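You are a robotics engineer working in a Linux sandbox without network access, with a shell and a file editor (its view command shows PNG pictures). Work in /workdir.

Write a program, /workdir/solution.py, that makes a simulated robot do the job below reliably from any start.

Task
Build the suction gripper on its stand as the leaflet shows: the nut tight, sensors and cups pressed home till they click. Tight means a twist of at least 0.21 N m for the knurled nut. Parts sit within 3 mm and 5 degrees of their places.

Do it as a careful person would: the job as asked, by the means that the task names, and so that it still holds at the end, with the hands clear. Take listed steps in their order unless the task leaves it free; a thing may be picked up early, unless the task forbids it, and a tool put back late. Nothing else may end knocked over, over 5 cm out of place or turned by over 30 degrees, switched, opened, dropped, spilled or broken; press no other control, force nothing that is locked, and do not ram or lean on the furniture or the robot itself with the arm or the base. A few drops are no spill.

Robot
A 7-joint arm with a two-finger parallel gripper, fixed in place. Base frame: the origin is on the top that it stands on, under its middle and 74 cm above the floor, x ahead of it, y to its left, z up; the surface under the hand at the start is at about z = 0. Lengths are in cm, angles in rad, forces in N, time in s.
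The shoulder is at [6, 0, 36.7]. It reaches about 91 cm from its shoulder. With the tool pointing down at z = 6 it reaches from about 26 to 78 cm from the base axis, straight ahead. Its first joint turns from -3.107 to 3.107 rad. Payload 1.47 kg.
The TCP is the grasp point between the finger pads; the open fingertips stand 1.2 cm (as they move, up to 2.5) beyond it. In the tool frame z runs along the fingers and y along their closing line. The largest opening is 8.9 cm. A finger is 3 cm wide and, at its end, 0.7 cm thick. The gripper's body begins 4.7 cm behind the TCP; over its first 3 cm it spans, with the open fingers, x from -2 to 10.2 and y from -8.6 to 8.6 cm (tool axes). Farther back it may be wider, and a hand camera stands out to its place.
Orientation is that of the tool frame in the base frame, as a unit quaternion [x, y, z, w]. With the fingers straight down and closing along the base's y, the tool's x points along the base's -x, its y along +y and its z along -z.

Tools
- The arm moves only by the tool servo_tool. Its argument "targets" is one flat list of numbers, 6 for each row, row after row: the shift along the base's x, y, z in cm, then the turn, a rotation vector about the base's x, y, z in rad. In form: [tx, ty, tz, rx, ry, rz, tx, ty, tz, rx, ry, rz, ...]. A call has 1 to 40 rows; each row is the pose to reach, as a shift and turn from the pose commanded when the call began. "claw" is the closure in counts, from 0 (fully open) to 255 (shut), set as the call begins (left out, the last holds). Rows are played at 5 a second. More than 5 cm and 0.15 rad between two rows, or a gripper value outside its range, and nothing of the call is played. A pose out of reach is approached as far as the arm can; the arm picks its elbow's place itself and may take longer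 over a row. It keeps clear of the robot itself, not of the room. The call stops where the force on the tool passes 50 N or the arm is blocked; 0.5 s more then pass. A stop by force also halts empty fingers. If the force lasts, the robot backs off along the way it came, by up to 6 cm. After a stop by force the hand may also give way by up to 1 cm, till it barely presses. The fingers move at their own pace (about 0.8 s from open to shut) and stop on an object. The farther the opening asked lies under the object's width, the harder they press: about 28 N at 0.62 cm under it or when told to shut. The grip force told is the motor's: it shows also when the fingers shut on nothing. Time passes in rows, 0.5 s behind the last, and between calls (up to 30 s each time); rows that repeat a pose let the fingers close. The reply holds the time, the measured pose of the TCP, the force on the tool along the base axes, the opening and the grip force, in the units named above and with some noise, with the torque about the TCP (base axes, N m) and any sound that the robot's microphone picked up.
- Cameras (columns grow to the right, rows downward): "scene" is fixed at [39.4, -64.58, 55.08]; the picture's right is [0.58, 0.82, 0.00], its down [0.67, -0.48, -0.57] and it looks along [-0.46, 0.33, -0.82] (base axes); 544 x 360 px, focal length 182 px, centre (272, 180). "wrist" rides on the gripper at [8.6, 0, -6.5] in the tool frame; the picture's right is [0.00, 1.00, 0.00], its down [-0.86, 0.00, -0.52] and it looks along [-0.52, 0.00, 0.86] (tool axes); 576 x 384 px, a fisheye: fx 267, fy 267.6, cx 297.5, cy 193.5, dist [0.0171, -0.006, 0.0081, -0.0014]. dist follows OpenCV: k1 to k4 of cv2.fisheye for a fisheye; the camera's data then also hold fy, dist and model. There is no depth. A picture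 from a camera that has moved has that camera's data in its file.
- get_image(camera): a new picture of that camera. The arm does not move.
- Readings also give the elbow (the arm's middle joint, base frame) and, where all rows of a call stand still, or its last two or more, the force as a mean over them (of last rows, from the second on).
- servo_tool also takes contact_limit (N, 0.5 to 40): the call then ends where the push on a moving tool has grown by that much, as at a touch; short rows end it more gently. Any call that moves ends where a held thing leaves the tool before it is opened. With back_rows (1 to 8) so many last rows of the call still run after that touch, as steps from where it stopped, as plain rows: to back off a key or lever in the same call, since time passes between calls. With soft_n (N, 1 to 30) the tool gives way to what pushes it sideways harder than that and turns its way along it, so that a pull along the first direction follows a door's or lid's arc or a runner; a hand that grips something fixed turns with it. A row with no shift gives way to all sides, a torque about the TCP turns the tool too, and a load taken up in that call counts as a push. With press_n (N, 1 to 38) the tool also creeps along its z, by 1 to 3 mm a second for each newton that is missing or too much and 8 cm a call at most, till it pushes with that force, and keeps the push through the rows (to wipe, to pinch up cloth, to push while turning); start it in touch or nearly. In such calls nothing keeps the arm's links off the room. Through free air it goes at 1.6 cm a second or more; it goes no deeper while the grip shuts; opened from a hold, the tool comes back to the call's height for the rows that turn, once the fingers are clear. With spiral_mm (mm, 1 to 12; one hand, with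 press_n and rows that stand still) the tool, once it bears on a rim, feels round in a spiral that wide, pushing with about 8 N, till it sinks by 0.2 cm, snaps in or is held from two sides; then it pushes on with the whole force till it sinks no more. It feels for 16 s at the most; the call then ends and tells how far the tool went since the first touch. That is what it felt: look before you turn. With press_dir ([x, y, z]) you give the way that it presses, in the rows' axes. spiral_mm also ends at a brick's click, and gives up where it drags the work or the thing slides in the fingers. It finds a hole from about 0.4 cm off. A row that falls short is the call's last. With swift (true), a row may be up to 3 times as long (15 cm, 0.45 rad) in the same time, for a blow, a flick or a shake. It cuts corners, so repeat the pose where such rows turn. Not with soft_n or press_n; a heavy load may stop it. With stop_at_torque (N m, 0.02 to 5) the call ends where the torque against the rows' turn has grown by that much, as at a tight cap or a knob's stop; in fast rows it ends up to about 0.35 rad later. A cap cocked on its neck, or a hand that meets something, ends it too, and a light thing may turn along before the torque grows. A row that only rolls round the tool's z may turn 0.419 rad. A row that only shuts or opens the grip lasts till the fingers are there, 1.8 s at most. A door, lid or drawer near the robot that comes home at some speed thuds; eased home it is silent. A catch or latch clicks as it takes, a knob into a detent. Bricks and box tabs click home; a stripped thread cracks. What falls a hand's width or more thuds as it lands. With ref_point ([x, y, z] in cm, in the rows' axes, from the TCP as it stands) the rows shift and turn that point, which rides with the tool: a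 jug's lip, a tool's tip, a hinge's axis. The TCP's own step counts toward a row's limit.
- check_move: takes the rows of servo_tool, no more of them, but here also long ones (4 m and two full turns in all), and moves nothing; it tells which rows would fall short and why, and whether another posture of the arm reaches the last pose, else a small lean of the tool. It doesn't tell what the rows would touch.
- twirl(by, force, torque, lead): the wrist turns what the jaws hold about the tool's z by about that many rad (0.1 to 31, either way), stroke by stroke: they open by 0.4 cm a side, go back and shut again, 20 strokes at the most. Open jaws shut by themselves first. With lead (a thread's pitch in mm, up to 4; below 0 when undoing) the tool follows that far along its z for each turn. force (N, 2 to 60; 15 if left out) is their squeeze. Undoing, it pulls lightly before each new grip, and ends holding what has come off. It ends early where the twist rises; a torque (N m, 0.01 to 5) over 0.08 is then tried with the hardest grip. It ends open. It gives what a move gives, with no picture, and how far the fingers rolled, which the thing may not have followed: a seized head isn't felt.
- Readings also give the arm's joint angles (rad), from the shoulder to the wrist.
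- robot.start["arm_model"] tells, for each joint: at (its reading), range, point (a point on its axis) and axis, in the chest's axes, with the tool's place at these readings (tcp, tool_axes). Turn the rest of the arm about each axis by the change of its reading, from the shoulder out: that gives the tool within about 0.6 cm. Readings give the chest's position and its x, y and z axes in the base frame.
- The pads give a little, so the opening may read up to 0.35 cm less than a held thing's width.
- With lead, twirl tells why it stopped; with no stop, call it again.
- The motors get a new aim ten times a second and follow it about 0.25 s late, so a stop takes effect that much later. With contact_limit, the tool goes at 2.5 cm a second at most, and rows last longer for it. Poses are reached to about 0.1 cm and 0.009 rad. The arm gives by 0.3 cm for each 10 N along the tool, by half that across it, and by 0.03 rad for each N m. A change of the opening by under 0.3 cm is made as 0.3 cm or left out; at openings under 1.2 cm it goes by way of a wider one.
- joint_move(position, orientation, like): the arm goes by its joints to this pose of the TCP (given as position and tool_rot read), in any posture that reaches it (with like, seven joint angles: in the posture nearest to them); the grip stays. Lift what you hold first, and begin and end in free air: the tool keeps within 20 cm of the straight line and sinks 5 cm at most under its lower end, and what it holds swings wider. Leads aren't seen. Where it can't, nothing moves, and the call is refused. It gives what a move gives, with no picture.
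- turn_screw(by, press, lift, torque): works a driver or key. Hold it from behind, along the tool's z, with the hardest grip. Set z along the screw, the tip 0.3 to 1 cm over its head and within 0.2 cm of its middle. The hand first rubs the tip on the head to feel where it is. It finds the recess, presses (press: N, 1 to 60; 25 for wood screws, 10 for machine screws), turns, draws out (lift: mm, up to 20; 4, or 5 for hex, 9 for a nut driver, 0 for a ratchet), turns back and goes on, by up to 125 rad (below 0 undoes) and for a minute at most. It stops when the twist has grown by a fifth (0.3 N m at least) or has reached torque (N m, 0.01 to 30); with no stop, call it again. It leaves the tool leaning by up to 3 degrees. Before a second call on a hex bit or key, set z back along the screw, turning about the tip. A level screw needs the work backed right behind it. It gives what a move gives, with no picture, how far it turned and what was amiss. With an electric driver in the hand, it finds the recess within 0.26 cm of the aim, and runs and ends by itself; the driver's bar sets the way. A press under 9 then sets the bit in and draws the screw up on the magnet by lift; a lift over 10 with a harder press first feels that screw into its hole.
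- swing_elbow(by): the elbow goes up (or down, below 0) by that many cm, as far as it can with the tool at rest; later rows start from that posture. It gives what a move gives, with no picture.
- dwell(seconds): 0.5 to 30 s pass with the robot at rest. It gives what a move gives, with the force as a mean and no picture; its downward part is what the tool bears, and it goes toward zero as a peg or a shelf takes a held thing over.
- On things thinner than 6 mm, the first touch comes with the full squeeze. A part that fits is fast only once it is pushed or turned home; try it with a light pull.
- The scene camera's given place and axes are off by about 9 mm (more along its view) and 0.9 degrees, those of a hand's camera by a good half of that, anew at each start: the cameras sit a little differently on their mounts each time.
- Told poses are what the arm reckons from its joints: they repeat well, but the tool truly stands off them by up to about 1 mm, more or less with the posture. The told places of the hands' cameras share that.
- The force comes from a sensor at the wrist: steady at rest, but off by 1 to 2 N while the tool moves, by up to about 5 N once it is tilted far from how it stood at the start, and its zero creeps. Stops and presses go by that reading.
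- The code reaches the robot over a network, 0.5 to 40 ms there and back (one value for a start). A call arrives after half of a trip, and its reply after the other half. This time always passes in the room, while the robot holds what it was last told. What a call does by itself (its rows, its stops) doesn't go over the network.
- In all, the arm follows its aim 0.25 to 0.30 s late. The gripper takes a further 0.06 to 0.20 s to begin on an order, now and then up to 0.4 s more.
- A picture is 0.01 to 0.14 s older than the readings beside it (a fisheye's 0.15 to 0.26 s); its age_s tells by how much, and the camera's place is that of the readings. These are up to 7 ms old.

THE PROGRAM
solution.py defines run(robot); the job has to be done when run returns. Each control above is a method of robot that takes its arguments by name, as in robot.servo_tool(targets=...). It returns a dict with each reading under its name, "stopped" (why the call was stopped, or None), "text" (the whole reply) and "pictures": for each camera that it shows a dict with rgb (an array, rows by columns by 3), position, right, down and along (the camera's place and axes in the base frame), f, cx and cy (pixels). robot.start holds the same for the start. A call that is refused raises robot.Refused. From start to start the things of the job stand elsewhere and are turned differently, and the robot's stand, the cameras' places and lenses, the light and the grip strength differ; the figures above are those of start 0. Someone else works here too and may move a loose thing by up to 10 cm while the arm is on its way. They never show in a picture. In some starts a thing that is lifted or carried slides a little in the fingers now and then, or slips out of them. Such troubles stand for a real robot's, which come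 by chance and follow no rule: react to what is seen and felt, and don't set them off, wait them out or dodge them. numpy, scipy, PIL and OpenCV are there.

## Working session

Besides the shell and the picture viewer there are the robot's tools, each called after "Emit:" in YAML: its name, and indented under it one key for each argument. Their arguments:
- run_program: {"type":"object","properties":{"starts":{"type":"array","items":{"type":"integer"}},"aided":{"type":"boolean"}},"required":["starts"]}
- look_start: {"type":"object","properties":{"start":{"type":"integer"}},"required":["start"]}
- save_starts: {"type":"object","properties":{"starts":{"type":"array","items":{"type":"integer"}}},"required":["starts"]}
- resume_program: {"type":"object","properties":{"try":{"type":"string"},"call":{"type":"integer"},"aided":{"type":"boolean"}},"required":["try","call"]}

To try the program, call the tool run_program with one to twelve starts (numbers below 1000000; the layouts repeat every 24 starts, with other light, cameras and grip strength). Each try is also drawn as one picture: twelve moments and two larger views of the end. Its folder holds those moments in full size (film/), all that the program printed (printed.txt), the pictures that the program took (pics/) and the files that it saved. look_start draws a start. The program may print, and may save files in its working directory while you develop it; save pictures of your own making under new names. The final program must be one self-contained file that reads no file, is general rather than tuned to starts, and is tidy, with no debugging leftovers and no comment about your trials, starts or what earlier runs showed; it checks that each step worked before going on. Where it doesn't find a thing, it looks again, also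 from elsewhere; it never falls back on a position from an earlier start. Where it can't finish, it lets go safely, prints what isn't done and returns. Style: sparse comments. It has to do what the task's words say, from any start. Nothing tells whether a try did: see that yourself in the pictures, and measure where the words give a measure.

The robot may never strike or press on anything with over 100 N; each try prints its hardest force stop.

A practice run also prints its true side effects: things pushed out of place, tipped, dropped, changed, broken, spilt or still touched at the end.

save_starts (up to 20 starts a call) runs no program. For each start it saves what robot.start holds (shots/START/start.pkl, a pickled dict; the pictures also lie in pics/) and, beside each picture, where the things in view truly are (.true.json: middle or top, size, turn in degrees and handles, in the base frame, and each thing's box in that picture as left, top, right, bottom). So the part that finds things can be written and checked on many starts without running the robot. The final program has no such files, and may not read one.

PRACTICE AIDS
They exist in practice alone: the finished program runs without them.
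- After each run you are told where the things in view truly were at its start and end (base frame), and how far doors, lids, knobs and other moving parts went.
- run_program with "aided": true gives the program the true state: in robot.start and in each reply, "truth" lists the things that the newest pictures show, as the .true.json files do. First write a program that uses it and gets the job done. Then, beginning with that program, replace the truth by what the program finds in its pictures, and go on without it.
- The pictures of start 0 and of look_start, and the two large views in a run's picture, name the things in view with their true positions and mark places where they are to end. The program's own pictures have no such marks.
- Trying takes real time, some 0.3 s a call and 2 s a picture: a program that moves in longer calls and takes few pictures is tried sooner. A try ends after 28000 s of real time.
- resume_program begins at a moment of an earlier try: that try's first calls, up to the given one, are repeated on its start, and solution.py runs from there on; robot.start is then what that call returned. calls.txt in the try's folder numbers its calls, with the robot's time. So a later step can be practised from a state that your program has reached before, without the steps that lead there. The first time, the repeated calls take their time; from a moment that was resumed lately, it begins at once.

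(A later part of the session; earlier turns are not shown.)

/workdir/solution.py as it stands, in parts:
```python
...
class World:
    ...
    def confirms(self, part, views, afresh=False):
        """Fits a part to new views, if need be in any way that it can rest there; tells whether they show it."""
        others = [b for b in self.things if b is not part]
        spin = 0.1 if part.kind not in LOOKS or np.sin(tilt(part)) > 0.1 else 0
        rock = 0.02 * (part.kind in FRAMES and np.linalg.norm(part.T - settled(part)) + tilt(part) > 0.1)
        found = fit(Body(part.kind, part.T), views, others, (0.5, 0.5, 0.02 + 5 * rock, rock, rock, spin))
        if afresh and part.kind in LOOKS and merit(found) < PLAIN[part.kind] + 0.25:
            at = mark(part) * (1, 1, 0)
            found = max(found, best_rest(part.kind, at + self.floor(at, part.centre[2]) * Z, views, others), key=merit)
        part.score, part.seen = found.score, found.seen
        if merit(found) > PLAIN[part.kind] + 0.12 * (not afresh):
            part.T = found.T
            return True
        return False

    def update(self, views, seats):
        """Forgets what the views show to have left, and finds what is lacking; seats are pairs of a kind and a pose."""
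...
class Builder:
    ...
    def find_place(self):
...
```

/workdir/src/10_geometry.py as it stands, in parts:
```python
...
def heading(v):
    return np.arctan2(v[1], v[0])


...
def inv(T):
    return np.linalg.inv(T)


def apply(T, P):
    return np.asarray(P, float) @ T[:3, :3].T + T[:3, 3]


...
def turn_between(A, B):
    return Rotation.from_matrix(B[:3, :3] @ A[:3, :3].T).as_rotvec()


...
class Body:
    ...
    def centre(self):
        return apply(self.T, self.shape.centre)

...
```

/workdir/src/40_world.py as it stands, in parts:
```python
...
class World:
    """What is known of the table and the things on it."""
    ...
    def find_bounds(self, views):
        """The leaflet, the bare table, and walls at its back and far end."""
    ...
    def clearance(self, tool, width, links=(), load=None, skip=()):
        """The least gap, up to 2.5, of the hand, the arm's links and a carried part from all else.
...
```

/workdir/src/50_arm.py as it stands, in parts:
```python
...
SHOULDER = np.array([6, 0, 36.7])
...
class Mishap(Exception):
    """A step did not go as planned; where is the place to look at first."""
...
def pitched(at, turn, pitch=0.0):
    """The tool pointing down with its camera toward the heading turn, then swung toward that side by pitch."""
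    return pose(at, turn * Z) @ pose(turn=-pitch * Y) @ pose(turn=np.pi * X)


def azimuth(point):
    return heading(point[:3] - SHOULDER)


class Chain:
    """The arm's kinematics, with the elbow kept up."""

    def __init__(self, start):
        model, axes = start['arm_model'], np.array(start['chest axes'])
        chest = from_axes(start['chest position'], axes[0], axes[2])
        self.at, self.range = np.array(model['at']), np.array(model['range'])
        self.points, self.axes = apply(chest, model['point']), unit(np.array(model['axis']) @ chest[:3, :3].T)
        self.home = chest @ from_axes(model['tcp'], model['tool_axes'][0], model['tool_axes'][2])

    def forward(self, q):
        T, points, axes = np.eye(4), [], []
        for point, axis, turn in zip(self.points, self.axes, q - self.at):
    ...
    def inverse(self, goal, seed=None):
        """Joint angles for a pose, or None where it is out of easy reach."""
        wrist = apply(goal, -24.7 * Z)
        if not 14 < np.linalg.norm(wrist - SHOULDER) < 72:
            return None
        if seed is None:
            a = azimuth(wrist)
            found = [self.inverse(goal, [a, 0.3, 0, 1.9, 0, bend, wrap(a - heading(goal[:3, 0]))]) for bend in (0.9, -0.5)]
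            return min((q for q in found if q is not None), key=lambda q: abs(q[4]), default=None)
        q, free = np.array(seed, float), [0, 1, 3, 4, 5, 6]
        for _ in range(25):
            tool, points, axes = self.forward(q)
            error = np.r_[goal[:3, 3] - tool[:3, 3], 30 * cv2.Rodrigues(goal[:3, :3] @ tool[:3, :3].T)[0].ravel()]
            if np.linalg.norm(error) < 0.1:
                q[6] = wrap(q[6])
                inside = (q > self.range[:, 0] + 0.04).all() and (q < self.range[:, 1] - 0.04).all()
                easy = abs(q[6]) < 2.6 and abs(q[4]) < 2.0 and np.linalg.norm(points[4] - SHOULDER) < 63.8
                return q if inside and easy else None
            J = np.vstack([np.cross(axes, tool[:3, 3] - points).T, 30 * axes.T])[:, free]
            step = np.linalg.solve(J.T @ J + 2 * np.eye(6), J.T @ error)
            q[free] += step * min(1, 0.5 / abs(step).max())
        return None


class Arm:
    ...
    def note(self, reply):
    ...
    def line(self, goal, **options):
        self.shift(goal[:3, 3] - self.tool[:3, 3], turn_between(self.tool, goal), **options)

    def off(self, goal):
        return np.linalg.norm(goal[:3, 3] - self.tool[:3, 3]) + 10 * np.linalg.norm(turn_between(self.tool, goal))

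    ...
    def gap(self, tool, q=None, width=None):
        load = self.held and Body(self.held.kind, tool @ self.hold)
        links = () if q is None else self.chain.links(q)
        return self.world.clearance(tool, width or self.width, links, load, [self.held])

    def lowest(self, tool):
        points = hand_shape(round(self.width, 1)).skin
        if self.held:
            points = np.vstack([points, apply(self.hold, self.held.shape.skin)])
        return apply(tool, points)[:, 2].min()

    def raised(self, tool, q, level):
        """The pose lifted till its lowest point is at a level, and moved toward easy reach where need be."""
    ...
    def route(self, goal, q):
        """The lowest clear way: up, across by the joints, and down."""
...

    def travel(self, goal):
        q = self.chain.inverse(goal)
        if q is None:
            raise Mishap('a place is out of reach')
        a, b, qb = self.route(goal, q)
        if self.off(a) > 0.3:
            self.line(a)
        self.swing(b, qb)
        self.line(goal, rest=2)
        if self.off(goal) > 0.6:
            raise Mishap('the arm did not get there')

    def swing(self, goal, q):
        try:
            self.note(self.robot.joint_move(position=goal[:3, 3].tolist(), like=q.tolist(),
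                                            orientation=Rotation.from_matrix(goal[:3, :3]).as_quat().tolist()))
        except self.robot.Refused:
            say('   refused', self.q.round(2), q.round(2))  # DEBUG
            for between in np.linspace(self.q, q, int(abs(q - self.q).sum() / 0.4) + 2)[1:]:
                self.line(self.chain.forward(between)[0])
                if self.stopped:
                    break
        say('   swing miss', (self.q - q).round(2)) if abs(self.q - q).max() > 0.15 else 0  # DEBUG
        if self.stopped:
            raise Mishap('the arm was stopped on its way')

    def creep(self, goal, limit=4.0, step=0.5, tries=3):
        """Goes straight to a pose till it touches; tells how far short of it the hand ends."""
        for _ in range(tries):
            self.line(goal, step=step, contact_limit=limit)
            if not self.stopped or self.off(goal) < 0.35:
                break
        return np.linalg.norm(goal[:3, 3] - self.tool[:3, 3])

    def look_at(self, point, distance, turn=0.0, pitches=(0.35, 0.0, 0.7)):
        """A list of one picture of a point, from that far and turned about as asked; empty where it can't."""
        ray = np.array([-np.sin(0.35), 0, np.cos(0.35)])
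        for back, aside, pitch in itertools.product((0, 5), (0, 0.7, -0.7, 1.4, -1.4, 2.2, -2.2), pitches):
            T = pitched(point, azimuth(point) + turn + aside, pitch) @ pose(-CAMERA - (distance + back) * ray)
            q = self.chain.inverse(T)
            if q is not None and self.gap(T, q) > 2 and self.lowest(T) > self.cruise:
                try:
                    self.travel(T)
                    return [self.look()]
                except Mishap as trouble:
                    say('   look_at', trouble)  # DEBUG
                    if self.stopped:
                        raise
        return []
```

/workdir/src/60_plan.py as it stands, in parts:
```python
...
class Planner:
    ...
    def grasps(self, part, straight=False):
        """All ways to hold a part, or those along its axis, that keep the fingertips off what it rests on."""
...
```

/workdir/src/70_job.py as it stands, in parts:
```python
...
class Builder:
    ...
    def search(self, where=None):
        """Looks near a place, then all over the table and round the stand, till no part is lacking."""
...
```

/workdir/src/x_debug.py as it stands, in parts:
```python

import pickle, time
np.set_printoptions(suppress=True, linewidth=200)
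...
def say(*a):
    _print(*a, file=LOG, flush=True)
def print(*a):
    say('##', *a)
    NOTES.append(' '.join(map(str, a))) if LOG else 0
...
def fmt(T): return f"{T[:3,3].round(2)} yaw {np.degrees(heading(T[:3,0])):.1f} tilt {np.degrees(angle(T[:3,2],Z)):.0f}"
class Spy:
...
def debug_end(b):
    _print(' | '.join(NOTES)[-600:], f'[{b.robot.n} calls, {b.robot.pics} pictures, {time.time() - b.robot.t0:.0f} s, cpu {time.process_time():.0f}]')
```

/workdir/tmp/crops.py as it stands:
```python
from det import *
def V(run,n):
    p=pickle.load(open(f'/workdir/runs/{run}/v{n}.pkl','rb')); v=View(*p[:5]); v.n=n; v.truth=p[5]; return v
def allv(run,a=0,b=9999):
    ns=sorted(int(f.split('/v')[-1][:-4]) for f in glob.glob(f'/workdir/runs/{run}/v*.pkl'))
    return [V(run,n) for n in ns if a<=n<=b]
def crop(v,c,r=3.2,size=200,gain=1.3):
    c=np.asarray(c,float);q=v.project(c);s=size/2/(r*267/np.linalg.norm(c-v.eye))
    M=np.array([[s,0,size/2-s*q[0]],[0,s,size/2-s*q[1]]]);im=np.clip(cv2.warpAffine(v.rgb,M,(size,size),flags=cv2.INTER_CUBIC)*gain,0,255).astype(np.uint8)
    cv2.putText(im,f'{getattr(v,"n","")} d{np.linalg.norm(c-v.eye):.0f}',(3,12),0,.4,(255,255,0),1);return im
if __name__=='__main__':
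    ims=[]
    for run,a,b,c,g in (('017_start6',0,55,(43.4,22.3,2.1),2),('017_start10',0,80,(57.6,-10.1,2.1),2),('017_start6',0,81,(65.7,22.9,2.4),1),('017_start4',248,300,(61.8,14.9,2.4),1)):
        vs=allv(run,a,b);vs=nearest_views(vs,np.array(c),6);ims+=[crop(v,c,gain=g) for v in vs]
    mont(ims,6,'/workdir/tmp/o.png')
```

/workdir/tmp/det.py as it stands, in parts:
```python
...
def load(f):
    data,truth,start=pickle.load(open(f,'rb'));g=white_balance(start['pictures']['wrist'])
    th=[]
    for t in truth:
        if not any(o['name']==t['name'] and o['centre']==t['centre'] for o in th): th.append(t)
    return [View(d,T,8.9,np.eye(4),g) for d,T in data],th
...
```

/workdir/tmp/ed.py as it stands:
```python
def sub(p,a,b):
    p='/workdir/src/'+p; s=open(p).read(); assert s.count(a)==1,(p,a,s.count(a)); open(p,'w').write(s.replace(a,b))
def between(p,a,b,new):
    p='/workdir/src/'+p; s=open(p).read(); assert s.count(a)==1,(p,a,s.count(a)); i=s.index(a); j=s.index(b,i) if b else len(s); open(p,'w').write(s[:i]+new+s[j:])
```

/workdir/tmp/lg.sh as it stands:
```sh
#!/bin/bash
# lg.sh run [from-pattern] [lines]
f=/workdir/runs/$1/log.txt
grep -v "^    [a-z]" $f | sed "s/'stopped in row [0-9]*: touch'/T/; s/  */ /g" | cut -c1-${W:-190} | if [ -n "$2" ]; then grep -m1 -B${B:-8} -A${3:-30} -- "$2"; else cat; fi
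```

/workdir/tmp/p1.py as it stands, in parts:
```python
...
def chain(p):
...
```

```bash
cd /workdir; W=200 B=22 tmp/lg.sh 019_start15 "cup does not click" 14; echo ------; W=200 B=16 tmp/lg.sh 019_start17 "cup does not click" 8
```

```text
 |504 863.7 [33.56, 31.42, 13.22] F [-0.3, 0.6, 1.0] w 1.4 ['the tool went since the first touch: [0.06, -0.11, 0.02]', 'stopped in row 3: it sank and bears again, or is held from two sides; the comma
 |505 864.7 [33.58, 31.42, 13.22] F [-0.2, 0.2, 0.9] w 1.4 [T]
 |506 865.7 [33.6, 31.43, 13.22] F [-0.3, 0.0, 0.9] w 1.4 [T]
 |507 866.7 [33.6, 31.44, 13.22] F [-0.2, 0.0, 1.0] w 1.4 [T]
 sink short 0.14 off [ 0.13 -0.03]
 |512 871.4 [33.55, 31.46, 13.1] F [-7.2, -5.8, 21.9] w 1.4 ['heard: snap']
 press True [-7.2 -5.8 21.9] 13.1
 confirm sensor [-0.05 -0. -0. ] score 0.67 66
 mounted@516 [33.46 31.49 8.41] yaw -0.4 tilt 0 score 0.67 66 err [ 0.1 -0. -0. ] T0
 take cup [52.67 42.66 -0.02] yaw 0.0 tilt 0 by [52.67 42.66 2.71] yaw 42.4 tilt 180 open 4.1 cost 0.00 legs 2 False
 seen@520 [52.69 42.62 -0.03] yaw 0.0 tilt 0 score 0.88 108 err [ 0.1 0. -0. ] T0
 width 2.11 point [0.01 0.03 1.22]
 learn@524 [-0. 0.03 0. ] 0.34 43 err [ 0.1 0. -0. ] T0
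 hold@528 w 2.5 firm [-0.02 -0.01 -0.04] [ 0. -0.1 0. ] 0.48 43 slid [ 0.06 -0.01 -0.12] [ 0. -0. -0.] 0.48 43 err [ 0. -0.2 -0.1] T8 
 base moved [-0.01 0.01 -0.01] 0.11 score 0.71 121
 |531 894.5 [22.51, 27.42, 15.38] F [-0.1, -0.3, 1.1] w 2.5 [T]
 |532 895.6 [22.52, 27.42, 15.38] F [0.1, -0.1, 0.5] w 2.5 [T]
 |533 896.6 [22.49, 27.42, 15.38] F [0.3, -0.3, 0.7] w 2.5 [T]
 sink short 0.77 off [0.01 0.03]
 |534 904.3 [23.18, 28.15, 14.19] F [1.6, 1.1, 2.3] w 2.5 ['the tool went since the first touch: [0.65, 0.66, -1.14]', 'stopped in row 3: it sank and bears again, or is held from two sides; the comman
 sink short -0.34 off [0.67 0.71]
 press False [ -3. -10. 32.7] 14.04
## the cup does not click; trying again
 hold@549 w 2.5 firm [ 0. -0.01 0.01] [0. 0. 0.] 0.50 43 slid [-0.08 0. 0.08] [-0. -0.1 0. ] 0.46 43 err [ 0. -0.2 -0.2] T8 
 |551 924.9 [60.03, 6.44, 2.79] F [-0.1, 0.0, 0.4] w 2.5 [T]
 |552 925.9 [60.02, 6.45, 2.79] F [-0.1, 0.0, 0.8] w 2.5 [T]
 put down short -0.05
 put@555 [60.1 6.77 -0.01] yaw -35.7 tilt 0 score 0.87 108 err [ 0.1 0.1 -0. ] T0
 take cup [59.68 36.93 1.54] yaw 0.0 tilt 0 by [59.68 36.93 4.28] yaw 34.5 tilt 180 open 4.1 cost 0.50 legs 2 False
 seen@559 [59.63 36.97 1.53] yaw 0.0 tilt 0 score 0.91 94 err [ 0. 0.1 -0.1] T0
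 width 2.11 point [-0.04 0.01 1.08]
 learn@563 [-0.01 0.02 -0. ] 0.50 29 err [ 0. 0.1 -0.1] T1
 hold@567 w 2.54 firm [ 0. -0. -0.01] [ 0. -0. -0.] 0.69 29 slid [ 0.08 0. -0.08] [ 0. 0. -0.] 0.65 29 err [-0. -0. -0.1] T2 
 base moved [ 0.01 0.01 -0.02] -0.01 score 0.71 121
 |570 949.2 [22.53, 27.43, 14.57] F [0.2, -0.3, 0.7] w 2.54 [T]
 |571 950.3 [22.54, 27.44, 14.57] F [-0.2, -0.3, 1.2] w 2.54 [T]
 |572 951.3 [22.54, 27.44, 14.57] F [-0.1, -0.6, 1.1] w 2.54 [T]
------
 take cup [ 68.24 -28.09 -0. ] yaw 0.0 tilt 0 by [ 68.24 -28.09 2.73] yaw -24.3 tilt 180 open 4.1 cost 0.00 legs 2 False
 seen@414 [ 68.2 -28.13 -0. ] yaw 0.0 tilt 0 score 0.90 105 err [ 0.1 0.1 -0. ] T0
 width 2.16 point [ 0.02 -0.01 1.1 ]
 learn@418 [-0.06 -0.03 -0. ] 0.34 47 err [ 0. 0. -0.] T3
 hold@422 w 2.56 firm [0.01 0. 0.01] [-0. -0.1 0. ] 0.69 50 slid [ 0.08 0.01 -0.06] [-0. -0. -0.] 0.72 50 err [ 0. 0. -0.] T3 
 base moved [ 0.02 -0.03 -0. ] 0.02 score 0.85 96
 |425 747.4 [48.7, -17.72, 15.28] F [0.0, 0.4, 0.6] w 2.56 [T]
 |426 748.5 [48.65, -17.68, 15.24] F [0.3, -0.3, 0.2] w 2.56 [T]
 |427 749.6 [48.71, -17.7, 15.21] F [0.1, 0.2, 0.1] w 2.56 [T]
 sink short 0.64 off [0.04 0.04]
 |428 752.4 [48.78, -17.71, 14.7] F [-0.3, 0.2, 2.3] w 2.56 ['the tool went since the first touch: [-0.04, 0.01, -0.46]', 'stopped in row 3: it sank and bears again, or is held from two sides; the com
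 |429 753.5 [48.79, -17.71, 14.7] F [-0.4, 0.1, 1.3] w 2.56 [T]
 |430 754.5 [48.8, -17.71, 14.7] F [-0.6, 0.4, 1.1] w 2.56 [T]
 |431 755.6 [48.81, -17.71, 14.7] F [-0.6, 0.2, 1.1] w 2.56 [T]
 sink short 0.13 off [0.14 0.03]
 press False [ 1.9 -1. 23.7] 13.43
## the cup does not click; trying again
 hold@453 w 2.52 firm [0.02 0. 0.04] [-0. 0.1 -0. ] 0.14 50 slid [-0.05 -0. 0.13] [ 0. -0.1 -0. ] 0.11 50 err [ 0.1 -0.2 -1.2] T15 
 |455 782.2 [38.07, -32.4, 2.52] F [0.2, 0.2, 0.3] w 2.52 [T]
 put down short -0.29
 put@458 [ 38.15 -31.85 -0. ] yaw -21.1 tilt 0 score 0.92 104 err [ 0.1 0.1 -0. ] T0
 take cup [ 38.15 -31.85 -0. ] yaw -21.1 tilt 0 by [ 38.15 -31.85 2.74] yaw -44.7 tilt 180 open 4.1 cost 0.00 legs 2 False
 seen@462 [ 38.16 -31.82 -0. ] yaw -21.1 tilt 0 score 0.90 105 err [ 0.1 0.1 -0. ] T0
 width 2.11 point [0.01 0.02 1.13]
 learn@466 [-0.05 0.02 0. ] 0.44 42 err [ 0. 0.1 -0. ] T3
```

```bash
cd /workdir; python3 - <<'E'
import glob,re
for f in sorted(glob.glob('runs/01[789]*/log.txt')):
    kind=None;out=[];cur=None
    for l in open(f):
        if l.startswith(' take'):
            kind=l.split()[1]; cur=None
            if kind=='cup' and l.strip().endswith('False'): cur=[];out.append(cur)
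        if cur is None: continue
        if l.startswith('   width'): cur.append('g'+l.split()[1])
        if 'hold@' in l: cur.append('w'+l.split()[2]+'T'+re.search(r'T(\d+)',l).group(1) if ' T' in l else '')
        if 'sink short' in l: cur.append('s'+l.split()[2])
        if l.startswith('   press'): cur.append(('OK' if 'True' in l else 'FAIL')+re.findall(r'([-\d.]+)\s*\]',l)[0])
    print(f[5:-8],' | '.join(' '.join(c) for c in out))
E
```

```text
017_start0 g2.13 w2.47T1 s0.10 OK15.1 | g2.13 w2.51T0 s0.63 s0.08 OK20.9 | g2.13 w2.51T2 s0.51 s0.02 OK16.2 | g2.13 w2.47T1 s0.14 OK16.9
017_start1 g2.16 w2.52T2 s0.11 OK18.4 | g2.16 w2.52T3 s0.17 OK15.8 | g2.16 w2.56T2 s0.64 s0.09 OK16.4 | g2.16 w2.56T1 s0.16 OK15.2
017_start10 g2.12 w2.48T3 s0.61 s0.10 OK12.9 | g2.15 w2.48T0 s0.73 s0.12 OK10.9 | g2.12 w2.48T0 s0.07 OK15.
017_start11 g2.16 w2.55T1 s0.64 s0.08 OK15.3 | g2.16 w2.55T1 s0.73 s0.06 OK14.5 | g2.12 w2.53T1 s0.62 s0.05 OK19.2 | g2.12 w2.53T2 s0.69 s0.13 OK19.3
017_start2 g2.16 w2.55T0 s0.17 OK13.8 | g2.13 w2.49T2 s0.65 s0.13 OK20.6 | g2.16 w2.55T2 s0.78 s0.16 OK10.3 | g2.16 w2.55T0 s0.78 s0.10 OK16.5
017_start3 g2.11 w2.49T2 s0.72 s0.13 OK15.2 | g2.16 w2.55T3 s0.67 s0.14 OK18.4 | g2.11 w2.53T1 s0.70 s0.14 OK12. | g2.11 w2.53T2 s0.70 s0.17 OK12.3
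017_start4 
017_start5 g2.11 w2.52T1 s0.62 s0.09 OK13.7 | g2.11 w2.48T0 s0.67 s0.09 OK17.7 | g2.11 w2.52T1 s0.62 s0.11 OK16.2 | g2.11 w2.48T2 s0.11 OK16.6
017_start6 
017_start7 g2.13 w2.49T2 s0.64 s0.10 OK14.2 | g2.13 w2.49T3 s0.74 s0.17 OK14.7 | g2.13 w2.53T0 s0.64 s0.14 OK17. | g2.13 w2.53T1 s0.12 OK17.
017_start8 g2.11 w2.52T3 s0.65 s0.11 OK15.7 | g2.11 w2.52T2 s0.68 s0.15 OK14.1
017_start9 
018_start4 
018_start8 g2.11 w2.52T2 s0.68 s0.13 OK14.1 | g2.11 w2.52T3 s0.80 s0.18 OK13.6 | g2.11 w2.47T1 s0.15 OK20.1 | g2.11 w2.47T3 s0.59 s0.14 OK15.6
019_start12 g2.11 w2.11T1 s-0.32 FAIL32.8 w2.11T2 | g2.11 w2.11T1 s-0.32 FAIL35.4 w2.11T4 | g2.11 w2.11T4 s-0.24 FAIL31.6 w2.09T12 | g2.11 w2.09T7 s-0.37 FAIL31.5 w2.09T9 | g2.11 w2.09T6 s-0.35 FAIL31.6 w2.09T10 | g2.11 w2.11T2 s-0.25 FAIL33. w2.11T3 | g2.11 w2.11T1 s-0.26 FAIL31.4 w2.11T1 | g2.11 w2.11T2 s-0.37 FAIL33.3 w2.11T3 | g2.11 w2.11T3 s-0.30 FAIL34.3 w2.11T6 | g2.11 w0.84T9 s-0.32 FAIL34.8
019_start13 g2.11 w2.51T1 s0.71 s0.19 OK14.4 | g2.11 w2.51T2 s0.18 OK13.6 | g2.17 w2.51T4 s0.68 s0.18 OK14.9 | g2.17 w2.57T2 s0.13 OK15.7
019_start14 
019_start15 g2.11 w2.5T8 s0.77 s-0.34 FAIL32.7 w2.5T8 | g2.11 w2.54T2 s0.09 OK16.2 |  | g2.15 w2.57T2 s0.68 s0.06 OK14. | g2.11 w2.54T1 s0.16 OK13.8 | g2.11 w1.72T0 s-0.27 FAIL24.2 w2.03T3 | g2.11 w2.54T0 s0.13 OK17.8
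019_start16 
019_start17 g2.16 w2.52T2 s0.63 s0.06 OK15.2 | g2.11 w2.52T0 s0.61 s0.11 OK14.6 | g2.16 w2.56T3 s0.64 s0.13 FAIL23.7 w2.52T15 | g2.11 w2.48T4 s0.72 s0.11 OK17.9 | g2.11 w2.52T1 s0.75 s0.10 OK12.9
019_start18 g2.11 w2.48T2 s0.16 OK18.1 | g2.11 w2.48T2 s0.11 OK16.9 | g2.15 w2.57T2 s0.16 OK15.1 | g2.11 w2.48T0 s0.17 OK15.6
019_start19 g2.16 w2.55T1 s0.65 s0.04 OK17. | g2.13 w2.52T2 s0.67 s0.04 OK18.2 | g2.16 w2.55T1 s0.71 s0.12 OK20.2 | g2.13 w2.52T2 s0.68 s0.07 OK13.7
019_start20 g2.16 w2.52T0 s0.17 OK18.1 | g2.12 w2.48T0 s0.92 s0.26 OK15.6 | g2.16 w2.56T1 s0.11 OK18.3 | g2.12 w2.52T0 s0.12 OK18.6
019_start21 g2.13 w2.52T2 s0.05 OK14.6 | g2.13 w2.52T2 s0.67 s0.02 OK15.7 | g2.13 w2.52T0 s0.09 OK16.1
019_start22 g2.16 w2.48T2 s0.15 OK17.7 | g2.16 w2.52T1 s0.65 s0.06 OK14.1 | g2.12 w2.52T2 s0.63 s-0.02 OK0.4 | g2.16 w2.56T2 s0.14 OK17.4
019_start23 g2.11 w2.48T1 s0.66 s0.01 OK15. | g2.11 w2.48T1 s0.69 s0.15 OK17.9 | g2.11 w2.52T0 s0.74 s0.15 OK16. | g2.11 w2.48T1 s0.71 s0.18 OK16.7
```

```bash
cd /workdir/tmp; export OMP_NUM_THREADS=1 OPENBLAS_NUM_THREADS=1; cat > c21.py <<'E'
from crops import *
def world_at(run,n):
    p=pickle.load(open(f'/workdir/runs/{run}/v{n}.pkl','rb'));st=p[6]
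    views,th=load(f'/workdir/runs/{run}/survey0.pkl')
    for v in views: v.T=v.told@p[3]
    w=World();B=lambda x:x and Body(*x)
    w.stand=B(st['stand']);w.find_bounds(views);w.holder=B(st['holder']);w.leaflet=B(st['leaflet'])
    w.loose=[B(x) for x in st['loose']];w.mounted={k:B(x) for k,x in st['mounted'].items()}
    return w,Planner(w,Chain(pickle.load(open(f'/workdir/runs/{run}/survey0.pkl','rb'))[2]))
if __name__=='__main__':
    w,pl=world_at('019_start21',84)
    cup=[b for b in w.loose if b.kind=='cup' and abs(b.centre[0]-39.5)<1][0]
    print(apply(inv(w.stand.T),cup.centre))
    for f in (pl.direct,pl.aside):
        t=time.time();g=f(cup);print(g and (g.cost,fmt(g.tool),g.opening),time.time()-t)
    for g in pl.grasps(cup,True):
        print(fmt(inv(w.stand.T)@g.tool),round(g.cost,2),[round(w.clearance(g.tool,o,skip=[cup]),2) for o in (4.08,3.38)]) if abs(g.tool[:3,3]-g.point)[:2].max()<.01 else 0
E
python3 c21.py; tail -12 ../runs/019_start12/log.txt | cut -c1-220
```

```text
[20.10555103  9.62363804  1.06722793]
(np.float64(0.23563115392044584), '[40.2  48.81  2.71] yaw -35.0 tilt 180', 4.08) 0.3443031311035156
(np.float64(0.23563115392044584), '[40.2  48.81  2.71] yaw -35.0 tilt 180', 4.08) 1.8907043933868408
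[20.11  9.62  2.71] yaw -170.0 tilt 180 0.47 [np.float64(0.14), np.float64(0.48)]
[20.11  9.62  2.71] yaw -155.0 tilt 180 0.43 [np.float64(-0.02), np.float64(0.29)]
[20.11  9.62  2.71] yaw -140.0 tilt 180 0.39 [np.float64(0.03), np.float64(0.3)]
[20.11  9.62  2.71] yaw -125.0 tilt 180 0.35 [np.float64(0.29), np.float64(0.49)]
[20.11  9.62  2.71] yaw -110.0 tilt 180 0.31 [np.float64(0.74), np.float64(0.86)]
[20.11  9.62  2.71] yaw -95.0 tilt 180 0.27 [np.float64(1.36), np.float64(1.39)]
[20.11  9.62  2.71] yaw -80.0 tilt 180 0.24 [np.float64(1.14), np.float64(1.2)]
[20.11  9.62  2.71] yaw -65.0 tilt 180 0.2 [np.float64(0.57), np.float64(0.72)]
[20.11  9.62  2.71] yaw -50.0 tilt 180 0.16 [np.float64(0.18), np.float64(0.4)]
[20.11  9.62  2.71] yaw -35.0 tilt 180 0.12 [np.float64(-0.01), np.float64(0.27)]
[20.11  9.62  2.71] yaw -20.0 tilt 180 0.08 [np.float64(0.01), np.float64(0.34)]
[20.11  9.62  2.71] yaw -5.0 tilt 180 0.04 [np.float64(0.24), np.float64(0.59)]
[20.11  9.62  2.71] yaw 10.0 tilt 180 0.0 [np.float64(0.14), np.float64(0.48)]
[20.11  9.62  2.71] yaw 25.0 tilt 180 0.04 [np.float64(-0.02), np.float64(0.29)]
[20.11  9.62  2.71] yaw 40.0 tilt 180 0.08 [np.float64(0.03), np.float64(0.3)]
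[20.11  9.62  2.71] yaw 55.0 tilt 180 0.12 [np.float64(0.29), np.float64(0.49)]
[20.11  9.62  2.71] yaw 70.0 tilt 180 0.16 [np.float64(0.74), np.float64(0.77)]
[20.11  9.62  2.71] yaw 85.0 tilt 180 0.2 [np.float64(-0.06), np.float64(-0.06)]
[20.11  9.62  2.71] yaw 100.0 tilt 180 0.24 [np.float64(-0.08), np.float64(-0.08)]
[20.11  9.62  2.71] yaw 115.0 tilt 180 0.27 [np.float64(0.33), np.float64(0.33)]
[20.11  9.62  2.71] yaw 130.0 tilt 180 0.31 [np.float64(0.18), np.float64(0.4)]
[20.11  9.62  2.71] yaw 145.0 tilt 180 0.35 [np.float64(-0.01), np.float64(0.27)]
[20.11  9.62  2.71] yaw 160.0 tilt 180 0.39 [np.float64(0.01), np.float64(0.34)]
[20.11  9.62  2.71] yaw 175.0 tilt 180 0.43 [np.float64(0.24), np.float64(0.59)]
   width 2.11 point [-0.01 -0.01  1.07]
   learn@932 [0.01 0.   0.  ] 0.36 45 err [ 0.  -0.  -0.1] T2
   hold@937 w 0.84 firm [ 0.04 -0.    0.08] [0. 0. 0.] 0.08 41 slid [-0.02  0.    0.22] [-0. -0.  0.] 0.12 41 err [ 0.1  0.4 -5. ] T9 
   base moved [-0.   -0.    0.01] 0.07 score 0.73 127
   sink short -0.32 off [-0.04  0.01]
   press False [-5.8 10.2 34.8] 11.78
## Giving up: the cup does not click.
## there is no room for the cup
     |960 1424.0 [22.28, -27.44, 11.8] F [-1.4, 0.8, 2.5] w 0.77 ['stopped in row 17: touch']
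     |961 1424.9 [22.27, -27.44, 11.8] F [-1.2, 0.9, 2.6] w 0.77 ['stopped in row 2: touch']
     |962 1425.9 [22.27, -27.43, 11.8] F [-1.1, 0.9, 2.4] w 0.77 ['stopped in row 2: touch']
## Not mounted: cup, cup, cup, cup.
```

```bash
cd /workdir/tmp; export OMP_NUM_THREADS=1 OPENBLAS_NUM_THREADS=1; sed -i 's/abs(b.centre\[0\]-39.5)<1\]/abs(b.centre[1]-30.8)<1]/' c21.py; python3 c21.py
```

```text
[ 6.90840364 -2.64538546  1.11183856]
None 0.28490781784057617
None 25.79332423210144
[ 6.91 -2.65  2.75] yaw 177.6 tilt 180 0.47 [np.float64(-0.33), np.float64(-0.39)]
[ 6.91 -2.65  2.75] yaw -167.4 tilt 180 0.43 [np.float64(-0.33), np.float64(-0.39)]
[ 6.91 -2.65  2.75] yaw -152.4 tilt 180 0.39 [np.float64(-0.33), np.float64(-0.39)]
[ 6.91 -2.65  2.75] yaw -137.4 tilt 180 0.35 [np.float64(-0.33), np.float64(-0.39)]
[ 6.91 -2.65  2.75] yaw -122.4 tilt 180 0.31 [np.float64(-0.33), np.float64(-0.39)]
[ 6.91 -2.65  2.75] yaw -107.4 tilt 180 0.27 [np.float64(-0.33), np.float64(-0.39)]
[ 6.91 -2.65  2.75] yaw -92.4 tilt 180 0.24 [np.float64(-0.33), np.float64(-0.39)]
[ 6.91 -2.65  2.75] yaw -77.4 tilt 180 0.2 [np.float64(-0.33), np.float64(-0.39)]
[ 6.91 -2.65  2.75] yaw -62.4 tilt 180 0.16 [np.float64(-0.33), np.float64(-0.39)]
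[ 6.91 -2.65  2.75] yaw -47.4 tilt 180 0.12 [np.float64(-0.33), np.float64(-0.39)]
[ 6.91 -2.65  2.75] yaw -32.4 tilt 180 0.08 [np.float64(-0.33), np.float64(-0.39)]
[ 6.91 -2.65  2.75] yaw -17.4 tilt 180 0.04 [np.float64(-0.33), np.float64(-0.39)]
[ 6.91 -2.65  2.75] yaw -2.4 tilt 180 0.0 [np.float64(-0.33), np.float64(-0.39)]
[ 6.91 -2.65  2.75] yaw 12.6 tilt 180 0.04 [np.float64(-0.33), np.float64(-0.39)]
[ 6.91 -2.65  2.75] yaw 27.6 tilt 180 0.08 [np.float64(-0.33), np.float64(-0.39)]
[ 6.91 -2.65  2.75] yaw 42.6 tilt 180 0.12 [np.float64(-0.33), np.float64(-0.39)]
[ 6.91 -2.65  2.75] yaw 57.6 tilt 180 0.16 [np.float64(-0.33), np.float64(-0.39)]
[ 6.91 -2.65  2.75] yaw 72.6 tilt 180 0.2 [np.float64(-0.33), np.float64(-0.39)]
[ 6.91 -2.65  2.75] yaw 87.6 tilt 180 0.24 [np.float64(-0.33), np.float64(-0.39)]
[ 6.91 -2.65  2.75] yaw 102.6 tilt 180 0.27 [np.float64(-0.33), np.float64(-0.39)]
[ 6.91 -2.65  2.75] yaw 117.6 tilt 180 0.31 [np.float64(-0.33), np.float64(-0.39)]
[ 6.91 -2.65  2.75] yaw 132.6 tilt 180 0.35 [np.float64(-0.33), np.float64(-0.39)]
[ 6.91 -2.65  2.75] yaw 147.6 tilt 180 0.39 [np.float64(-0.33), np.float64(-0.39)]
[ 6.91 -2.65  2.75] yaw 162.6 tilt 180 0.43 [np.float64(-0.33), np.float64(-0.39)]
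```

```bash
cd /workdir; for f in runs/01[5-9]*/log.txt; do grep -H -B1 "slipped out" $f | grep "|" | sed 's/runs.//; s/.log.txt-//' | cut -c1-130 | while read l; do r=$(echo $l | cut -d' ' -f1); n=$(echo $l | grep -o '|[0-9]*' | tr -d '|'); echo "$l"; sed -n "$((n-5)),$((n+1))p" runs/$r/calls.txt | tr '\n' ';'; grep -m1 -o "stand \[[^]]*\]" $f; done; done
```

```text
017_start4     |187 287.6 [50.21, -11.37, 9.88] F [0.2, -0.5, 0.1] w 1.32 ['stopped in row 5: the held thing left the tool; the co
182 280.0 s servo_tool;183 280.0 s get_image;184 283.6 s servo_tool;185 284.5 s servo_tool;186 286.1 s servo_tool;187 287.6 s servo_tool;188 289.2 s servo_tool;stand [48.13 21.61 -0.01]
017_start4     |247 370.1 [66.47, 16.07, 18.9] F [0.1, -0.6, 0.4] w 0.0 ['heard: thud', 'stopped in row 3: the held thing left the
242 361.2 s get_image;243 364.2 s servo_tool;244 365.1 s servo_tool;245 366.8 s servo_tool;246 368.1 s servo_tool;247 370.1 s servo_tool;248 371.4 s servo_tool;stand [48.13 21.61 -0.01]
018_start4     |41 78.5 [52.42, 3.85, 10.12] F [0.3, -1.4, -0.1] w 0.0 ['stopped: the held thing left the tool; the commanded pose
36 72.9 s servo_tool;37 73.8 s servo_tool;38 75.0 s servo_tool;39 75.0 s get_image;40 76.6 s servo_tool;41 78.5 s joint_move;42 79.9 s servo_tool;stand [48.14 21.6  -0.01]
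018_start4     |204 298.0 [61.1, -12.41, 9.82] F [-0.1, -0.1, 0.3] w 0.0 ['stopped in row 5: the held thing left the tool; the com
199 290.8 s get_image;200 294.3 s servo_tool;201 295.3 s servo_tool;202 296.4 s servo_tool;203 296.4 s get_image;204 298.0 s servo_tool;205 299.3 s servo_tool;stand [48.14 21.6  -0.01]
018_start4     |226 334.1 [48.83, 20.85, 18.68] F [-0.1, 0.0, 0.0] w 0.0 ['stopped: the held thing left the tool; the commanded po
221 327.1 s servo_tool;222 328.8 s servo_tool;223 328.8 s get_image;224 330.4 s servo_tool;225 332.1 s servo_tool;226 334.1 s joint_move;227 335.5 s servo_tool;stand [48.14 21.6  -0.01]
018_start4     |452 699.9 [50.32, 32.82, 10.05] F [0.2, -0.3, 0.2] w 0.0 ['stopped in row 5: the held thing left the tool; the com
447 692.6 s servo_tool;448 696.1 s servo_tool;449 697.0 s servo_tool;450 698.0 s servo_tool;451 698.0 s get_image;452 699.9 s servo_tool;453 701.2 s servo_tool;stand [48.14 21.6  -0.01]
018_start4     |519 802.6 [60.42, -3.11, 15.37] F [0.6, -0.2, 0.5] w 0.0 ['heard: thud', 'stopped in row 4: the held thing left th
514 793.6 s servo_tool;515 793.6 s get_image;516 795.2 s servo_tool;517 797.4 s servo_tool;518 801.3 s joint_move;519 802.6 s servo_tool;520 804.0 s servo_tool;stand [48.14 21.6  -0.01]
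018_start4     |890 1526.6 [45.84, 19.32, 16.62] F [-2.8, 4.7, -0.5] w 0.0 ['heard: thud', 'stopped: the held thing left the tool;
885 1521.2 s servo_tool;886 1522.3 s servo_tool;887 1522.3 s get_image;888 1523.9 s servo_tool;889 1525.3 s servo_tool;890 1526.6 s joint_move;891 1528.0 s servo_tool;stand [48.14 21.6  -0.01]
019_start15     |274 375.6 [61.42, 9.64, 30.96] F [0.0, -0.2, -0.5] w 0.0 ['heard: thud', 'stopped in row 5: the held thing left t
269 366.3 s get_image;270 369.9 s servo_tool;271 370.9 s servo_tool;272 372.0 s servo_tool;273 373.6 s servo_tool;274 375.6 s servo_tool;275 377.0 s servo_tool;stand [28.07 31.5   0.  ]
019_start15     |330 456.2 [60.32, 9.51, 22.73] F [-0.1, -0.6, -0.9] w 0.0 ['heard: thud', 'stopped: the held thing left the tool;
325 446.5 s servo_tool;326 447.5 s servo_tool;327 448.6 s servo_tool;328 450.3 s servo_tool;329 452.1 s servo_tool;330 456.2 s joint_move;331 457.5 s servo_tool;stand [28.07 31.5   0.  ]
019_start15     |371 515.2 [63.71, 26.86, 18.83] F [0.1, -0.3, 0.0] w 0.0 ['heard: thud', 'stopped in row 3: the held thing left t
366 509.8 s servo_tool;367 510.7 s servo_tool;368 511.9 s servo_tool;369 511.9 s get_image;370 513.5 s servo_tool;371 515.2 s servo_tool;372 516.6 s servo_tool;stand [28.07 31.5   0.  ]
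019_start16     |45 66.7 [51.18, -5.29, 3.86] F [0.0, -0.2, -0.2] w 0.0 ['stopped in row 3: the held thing left the tool; the comm
40 59.7 s servo_tool;41 60.6 s servo_tool;42 63.1 s joint_move;43 65.2 s servo_tool;44 65.2 s get_image;45 66.7 s servo_tool;46 68.5 s servo_tool;stand [38.13 21.69 -0.01]
019_start16     |66 97.3 [48.72, 5.45, 10.24] F [0.8, -5.3, 0.1] w 0.0 ['stopped: the held thing left the tool; the commanded pose
61 91.9 s servo_tool;62 92.8 s servo_tool;63 94.0 s servo_tool;64 94.1 s get_image;65 95.7 s servo_tool;66 97.3 s joint_move;67 98.7 s servo_tool;stand [38.13 21.69 -0.01]
019_start17     |76 102.9 [27.51, -13.73, 5.34] F [-0.2, 0.3, 0.1] w 0.0 ['stopped in row 3: the held thing left the tool; the com
71 96.9 s servo_tool;72 98.6 s servo_tool;73 99.6 s servo_tool;74 100.7 s servo_tool;75 101.6 s servo_tool;76 102.9 s servo_tool;77 104.4 s servo_tool;stand [ 43.12 -13.41   0.01]
019_start17     |218 285.2 [22.84, -26.06, 19.11] F [-0.6, -0.6, -0.1] w 0.0 ['heard: thud', 'stopped: the held thing left the too
213 278.5 s servo_tool;214 279.4 s servo_tool;215 281.0 s servo_tool;216 282.6 s servo_tool;217 284.0 s servo_tool;218 285.2 s joint_move;219 286.5 s servo_tool;stand [ 43.12 -13.41   0.01]
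```

```bash
cd /workdir/tmp; cp -r ../src src_019; cat ed.py; cat > e1.py <<'E'
from ed import *
f='50_arm.py'
sub(f,'''def azimuth(point):
    return heading(point[:3] - SHOULDER)
''','''def azimuth(point):
    return heading(point[:3] - SHOULDER)


def apart(A, B):
    return np.linalg.norm((A - B)[:3, 3]) + 10 * np.linalg.norm(turn_between(A, B))
''')
sub(f,'''model['tool_axes'][2])

''','''model['tool_axes'][2])
        self.barred = []

''')
sub(f,'''        """Joint angles for a pose, or None where it is out of easy reach."""
        wrist = apply(goal, -24.7 * Z)
        if not 14 < np.linalg.norm(wrist - SHOULDER) < 72:
''','''        """Joint angles for a pose, or None where it is out of easy reach or like one that the hand could not get to."""
        wrist = apply(goal, -24.7 * Z)
        if not 14 < np.linalg.norm(wrist - SHOULDER) < 72 or any(apart(goal, T) < 3 for T in self.barred):
''')
sub(f,"(q > self.range[:, 0] + 0.04).all() and (q < self.range[:, 1] - 0.04).all()","(q > self.range[:, 0]).all() and (q < self.range[:, 1]).all()")
sub(f,"        return np.linalg.norm(goal[:3, 3] - self.tool[:3, 3]) + 10 * np.linalg.norm(turn_between(self.tool, goal))","        return apart(self.tool, goal)")
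between(f,"    def travel(self, goal):","    def creep(",'''    def travel(self, goal):
        q = self.chain.inverse(goal)
        if q is None:
            raise Mishap('a place is out of reach')
        a, b, qb = self.route(goal, q)
        if self.off(a) > 0.3:
            self.line(a)
        self.swing(qb)
        if self.off(b) > 2 and not self.stopped:
            self.change_posture(goal, q)
        if not self.stopped:
            self.line(goal, rest=2)
        say('   posture', (self.q - q).round(2), q.round(2)) if abs(self.q - q).max() > 0.3 else 0  # DEBUG
        if self.off(goal) > 0.6:
            self.chain.barred.append(goal)
            raise Mishap('the arm did not get there')

    def swing(self, q):
        """Leads the tool along the path that an even turning of the joints would give it."""
        def path(count):
            return [self.chain.forward(between)[0] for between in np.linspace(self.q, q, count + 1)]

        poses = path(20)
        pace = max(max(np.linalg.norm((A - B)[:3, 3]) / 3.8, np.linalg.norm(turn_between(A, B)) / 0.125)
                   for A, B in zip(poses, poses[1:]))
        poses = path(int(20 * pace) + 1)[1:]
        for k in range(0, len(poses), 22):
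            rows = [np.r_[(T - self.tool)[:3, 3], turn_between(self.tool, T)] for T in poses[k:k + 22]]
            self.note(self.robot.servo_tool(targets=np.ravel(rows).tolist()))
            if self.stopped or self.off(poses[k:k + 22][-1]) > 1:
                break

    def change_posture(self, goal, q):
        """Lets the arm find its own way to a place high above the goal."""
        say('   change posture', self.q.round(2), q.round(2), fmt(self.tool), fmt(goal))  # DEBUG
        self.line(self.raised(self.tool, self.q, 28)[0])
        goal, q = self.raised(goal, q, 28)
        try:
            if min(self.lowest(self.tool), self.lowest(goal)) > 22:
                self.note(self.robot.joint_move(position=goal[:3, 3].tolist(), like=q.tolist(),
                                                orientation=Rotation.from_matrix(goal[:3, :3]).as_quat().tolist()))
        except self.robot.Refused:
            pass
        if self.off(goal) > 2:
            self.stopped = 'no way was found'

''')
sub(f,'''                    if self.stopped:
                        raise
''','''                    if 'force' in (self.stopped or ''):
                        raise
''')
sub(f,"if q is not None and self.gap(T, q) > 2 and","if q is not None and q[3] < 3 and self.gap(T, q) > 2 and")
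E
python3 e1.py; cd ..; cat build.sh; cat src/x_arm.py
```

```text
def sub(p,a,b):
    p='/workdir/src/'+p; s=open(p).read(); assert s.count(a)==1,(p,a,s.count(a)); open(p,'w').write(s.replace(a,b))
def between(p,a,b,new):
    p='/workdir/src/'+p; s=open(p).read(); assert s.count(a)==1,(p,a,s.count(a)); i=s.index(a); j=s.index(b,i) if b else len(s); open(p,'w').write(s[:i]+new+s[j:])
#!/bin/bash
# build.sh dev|final
cd /workdir
if [ "$1" = final ]; then cat src/[1-7]0_*.py | grep -v '# DEBUG$' > solution.py; else cat src/[1-7]0_*.py src/x_debug.py > solution.py; fi
python3 -c "compile(open('/workdir/solution.py').read(),'s','exec')"

import pickle
def downT(p, yaw): return from_axes(p, [np.cos(yaw), np.sin(yaw), 0], -Z)
def fmt(T): return f"{T[:3,3].round(2)} yaw {np.degrees(heading(T[:3,0])):.2f} ax {T[:3,2].round(3)}"
class A:
    def __init__(s, robot):
        s.r = robot; s.note(robot.start); s.mount = np.eye(4); s.n = 0
    def note(s, o):
        s.o = o; s.T = pose(o['position']); s.T[:3,:3] = Rotation.from_quat(o['tool_rot']).as_matrix(); s.w = o['width']; return o
    def show(s, tag):
        o = s.o
        extra = [l for l in o['text'].split('\n') if l.split(':')[0] not in ('t','position','tool_rot','ft_force','torque','width','grasp_force','joint angles','elbow','chest position','chest axes','truth') and not l.startswith('joints allow')]
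        print(tag, o['t'], o['position'], 'F', o['ft_force'], o['torque'], 'w', o['width'], o['grasp_force'], o['stopped'], extra)
    def rel(s, d, w=(0,0,0), step=4, hold=0, **kw):
        n = max(1, int(np.ceil(max(np.linalg.norm(d)/step, np.linalg.norm(w)/.14))))
        rows = [np.r_[d, w]*min(i+1, n)/n for i in range(n+hold)]
        return s.note(s.r.servo_tool(targets=[float(v) for v in np.ravel(rows)], **kw))
    def go(s, T, **kw):
        return s.rel(T[:3,3]-s.T[:3,3], turn_between(s.T, T), **kw)
    def via(s, T, z=20, **kw):
        s.rel([0,0,max(0,z-s.T[2,3])]); s.go(shifted(T, [0,0,z-T[2,3]])); return s.go(T, **kw)
    def grip(s, w):
        return s.rel([0,0,0], claw=int(np.clip(round((8.89-w)/.0349),0,255)))
    def look(s, name):
        v = View(s.r.get_image(camera='wrist')['pictures']['wrist'], s.T, s.w, s.mount)
        pickle.dump((v.data, v.tool, s.w, s.mount), open(f'v_{name}.pkl','wb')); return v
```

```bash
cd /workdir/tmp; cat > e2.py <<'E'
from ed import *
f='50_arm.py'
sub(f,'''        if self.off(b) > 2 and not self.stopped:
            self.change_posture(goal, q)
        if not self.stopped:
            self.line(goal, rest=2)
''','''        if self.off(b) < 2 or self.change_posture(goal, q):
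            self.line(goal, rest=2)
''')
sub(f,'''        for k in range(0, len(poses), 22):
            rows = [np.r_[(T - self.tool)[:3, 3], turn_between(self.tool, T)] for T in poses[k:k + 22]]
            self.note(self.robot.servo_tool(targets=np.ravel(rows).tolist()))
            if self.stopped or self.off(poses[k:k + 22][-1]) > 1:
                break
''','''        for leg in (poses[k:k + 22] for k in range(0, len(poses), 22)):
            rows = [np.r_[(T - self.tool)[:3, 3], turn_between(self.tool, T)] for T in leg]
            self.note(self.robot.servo_tool(targets=np.ravel(rows).tolist()))
            if 'force' in (self.stopped or ''):
                raise Mishap('the hand has met something', self.tool[:3, 3])
            if self.off(leg[-1]) > 1.2:
                break
''')
sub(f,'''        """Lets the arm find its own way to a place high above the goal."""''','''        """Lets the arm find its own way to a place high above the goal; tells whether it did."""''')
sub(f,'''            pass
        if self.off(goal) > 2:
            self.stopped = 'no way was found'
''','''            return False
        return self.off(goal) < 2
''')
sub(f,'''                    if 'force' in (self.stopped or ''):
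                        raise
''','''                    continue
''')
sub(f,"except Mishap as trouble:\n                    say('   look_at', trouble)  # DEBUG\n","except Mishap:\n                    say('   look_at', sys.exc_info()[1])  # DEBUG\n")
sub('x_debug.py','import pickle, time','import pickle, time, sys')
E
python3 e2.py; cd ..; cat > tmp/exp_travel.py <<'E'

def run(robot):
    robot = Spy(robot)
    b = Builder(robot)
    b.find_place()
    arm, w = b.arm, b.world
    rng = np.random.default_rng(1)
    n = 0
    while n < 40:
        p = apply(w.stand.T, (rng.uniform(-45, 45), rng.uniform(-30, 15), rng.uniform(10, 20)))
        T = pitched(p, azimuth(p) + rng.uniform(-3, 3) * (n % 2) + rng.uniform(-1, 1), rng.choice([0, 0, 0, -0.6, 0.5, 1.0]))
        q = arm.chain.inverse(T)
        if q is None or arm.gap(T, q) < 2 or arm.lowest(T) < 7: continue
        n += 1
        try:
            t = time.time(); k = robot.n; arm.travel(T); say('ok', n, fmt(T), q.round(2), robot.n - k, round(time.time() - t, 1))
        except Mishap as m:
            say('FAIL', n, m, fmt(T), q.round(2), arm.q.round(2))
    debug_end(b)
E
./build.sh dev; cat tmp/exp_travel.py >> solution.py
```

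```text
(no output)
```

Emit:
run_program:
  starts: [14,21]
  aided: true

```text
start 14: the program ran to its end; ended at 322 s after 132 calls; force stops 0; side effects: none; picture: runs/020_start14/film.png
truly, at the start (base frame, cm): carrier frame middle [18.8, 14.3, 1.2], turned 8.0 degrees; guide frame middle [31.2, 39.9, 0.5], turned -129.0 degrees; cup stem middle [38.0, 5.4, 3.2], turned -21.0 degrees; cup stem middle [18.5, -25.0, 3.2], turned 81.0 degrees; cup stem middle [43.8, -23.1, 3.2], turned 74.0 degrees; cup stem middle [39.0, -3.7, 3.2], turned 175.0 degrees; suction cup middle [32.1, 7.1, 2.1], turned -154.0 degrees; suction cup middle [33.7, -2.7, 2.1], turned -152.0 degrees; suction cup middle [19.0, -33.8, 1.1], turned -9.0 degrees; suction cup middle [18.2, -20.0, 1.1], turned 63.0 degrees; board sensor middle [13.0, -14.2, 2.0], turned -32.0 degrees; board sensor middle [25.5, -33.4, 2.0], turned 129.0 degrees; knurled nut middle [34.7, -34.4, 0.8], turned 137.0 degrees; leaflet middle [54.4, 4.7, 13.3], turned -95.0 degrees
truly, at the end (base frame, cm): carrier frame middle [18.8, 14.3, 1.2], turned 8.0 degrees; guide frame middle [31.2, 39.9, 0.5], turned -129.0 degrees; cup stem middle [38.0, 5.4, 3.2], turned -21.0 degrees; cup stem middle [43.8, -23.1, 3.2], turned 74.0 degrees; cup stem middle [39.0, -3.7, 3.2], turned 175.0 degrees; suction cup middle [32.1, 7.1, 2.1], turned -154.0 degrees; leaflet middle [54.4, 4.7, 13.3], turned -95.0 degrees
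 [132 calls, 11 pictures, 325 s, cpu 22]

start 21: the program ran to its end; ended at 295 s after 125 calls; force stops 0; side effects: none; picture: runs/020_start21/film.png
truly, at the start (base frame, cm): carrier frame middle [44.3, 12.0, 1.2], turned 35.0 degrees; guide frame middle [21.3, 10.0, 0.5], turned -79.0 degrees; cup stem middle [58.7, 57.1, 3.2], turned 16.0 degrees; cup stem middle [24.5, 30.7, 3.2], turned 176.0 degrees; cup stem middle [49.9, 24.1, 3.2], turned -98.0 degrees; cup stem middle [60.9, 21.9, 3.2], turned -108.0 degrees; suction cup middle [39.7, 30.9, 1.1], turned -152.0 degrees; suction cup middle [40.3, 48.9, 1.1], turned 132.0 degrees; suction cup middle [65.5, 43.6, 1.1], turned -77.0 degrees; suction cup middle [44.8, 43.5, 2.7], turned -70.0 degrees; board sensor middle [43.0, 27.5, 2.0], turned 98.0 degrees; board sensor middle [44.5, 56.5, 2.0], turned -108.0 degrees; knurled nut middle [54.3, 59.7, 0.8], turned -178.0 degrees
truly, at the end (base frame, cm): carrier frame middle [44.3, 12.0, 1.2], turned 35.0 degrees; guide frame middle [21.3, 10.0, 0.5], turned -79.0 degrees; cup stem middle [58.7, 57.1, 3.2], turned 16.0 degrees; cup stem middle [24.5, 30.7, 3.2], turned 176.0 degrees; cup stem middle [60.9, 21.9, 3.2], turned -108.0 degrees; suction cup middle [39.7, 30.9, 1.1], turned -152.0 degrees; suction cup middle [40.3, 48.9, 1.1], turned 132.0 degrees; suction cup middle [65.5, 43.6, 1.1], turned -77.0 degrees; suction cup middle [44.8, 43.5, 2.7], turned -70.0 degrees; board sensor middle [43.0, 27.5, 2.0], turned 98.0 degrees; board sensor middle [44.5, 56.5, 2.0], turned -108.0 degrees; knurled nut middle [54.3, 59.7, 0.8], turned -178.0 degrees; parts holder middle [49.8, 43.5, 0.8], turned 45.0 degrees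; leaflet middle [14.7, 46.7, 13.3], turned 46.0 degrees
 [125 calls, 10 pictures, 312 s, cpu 23]
```

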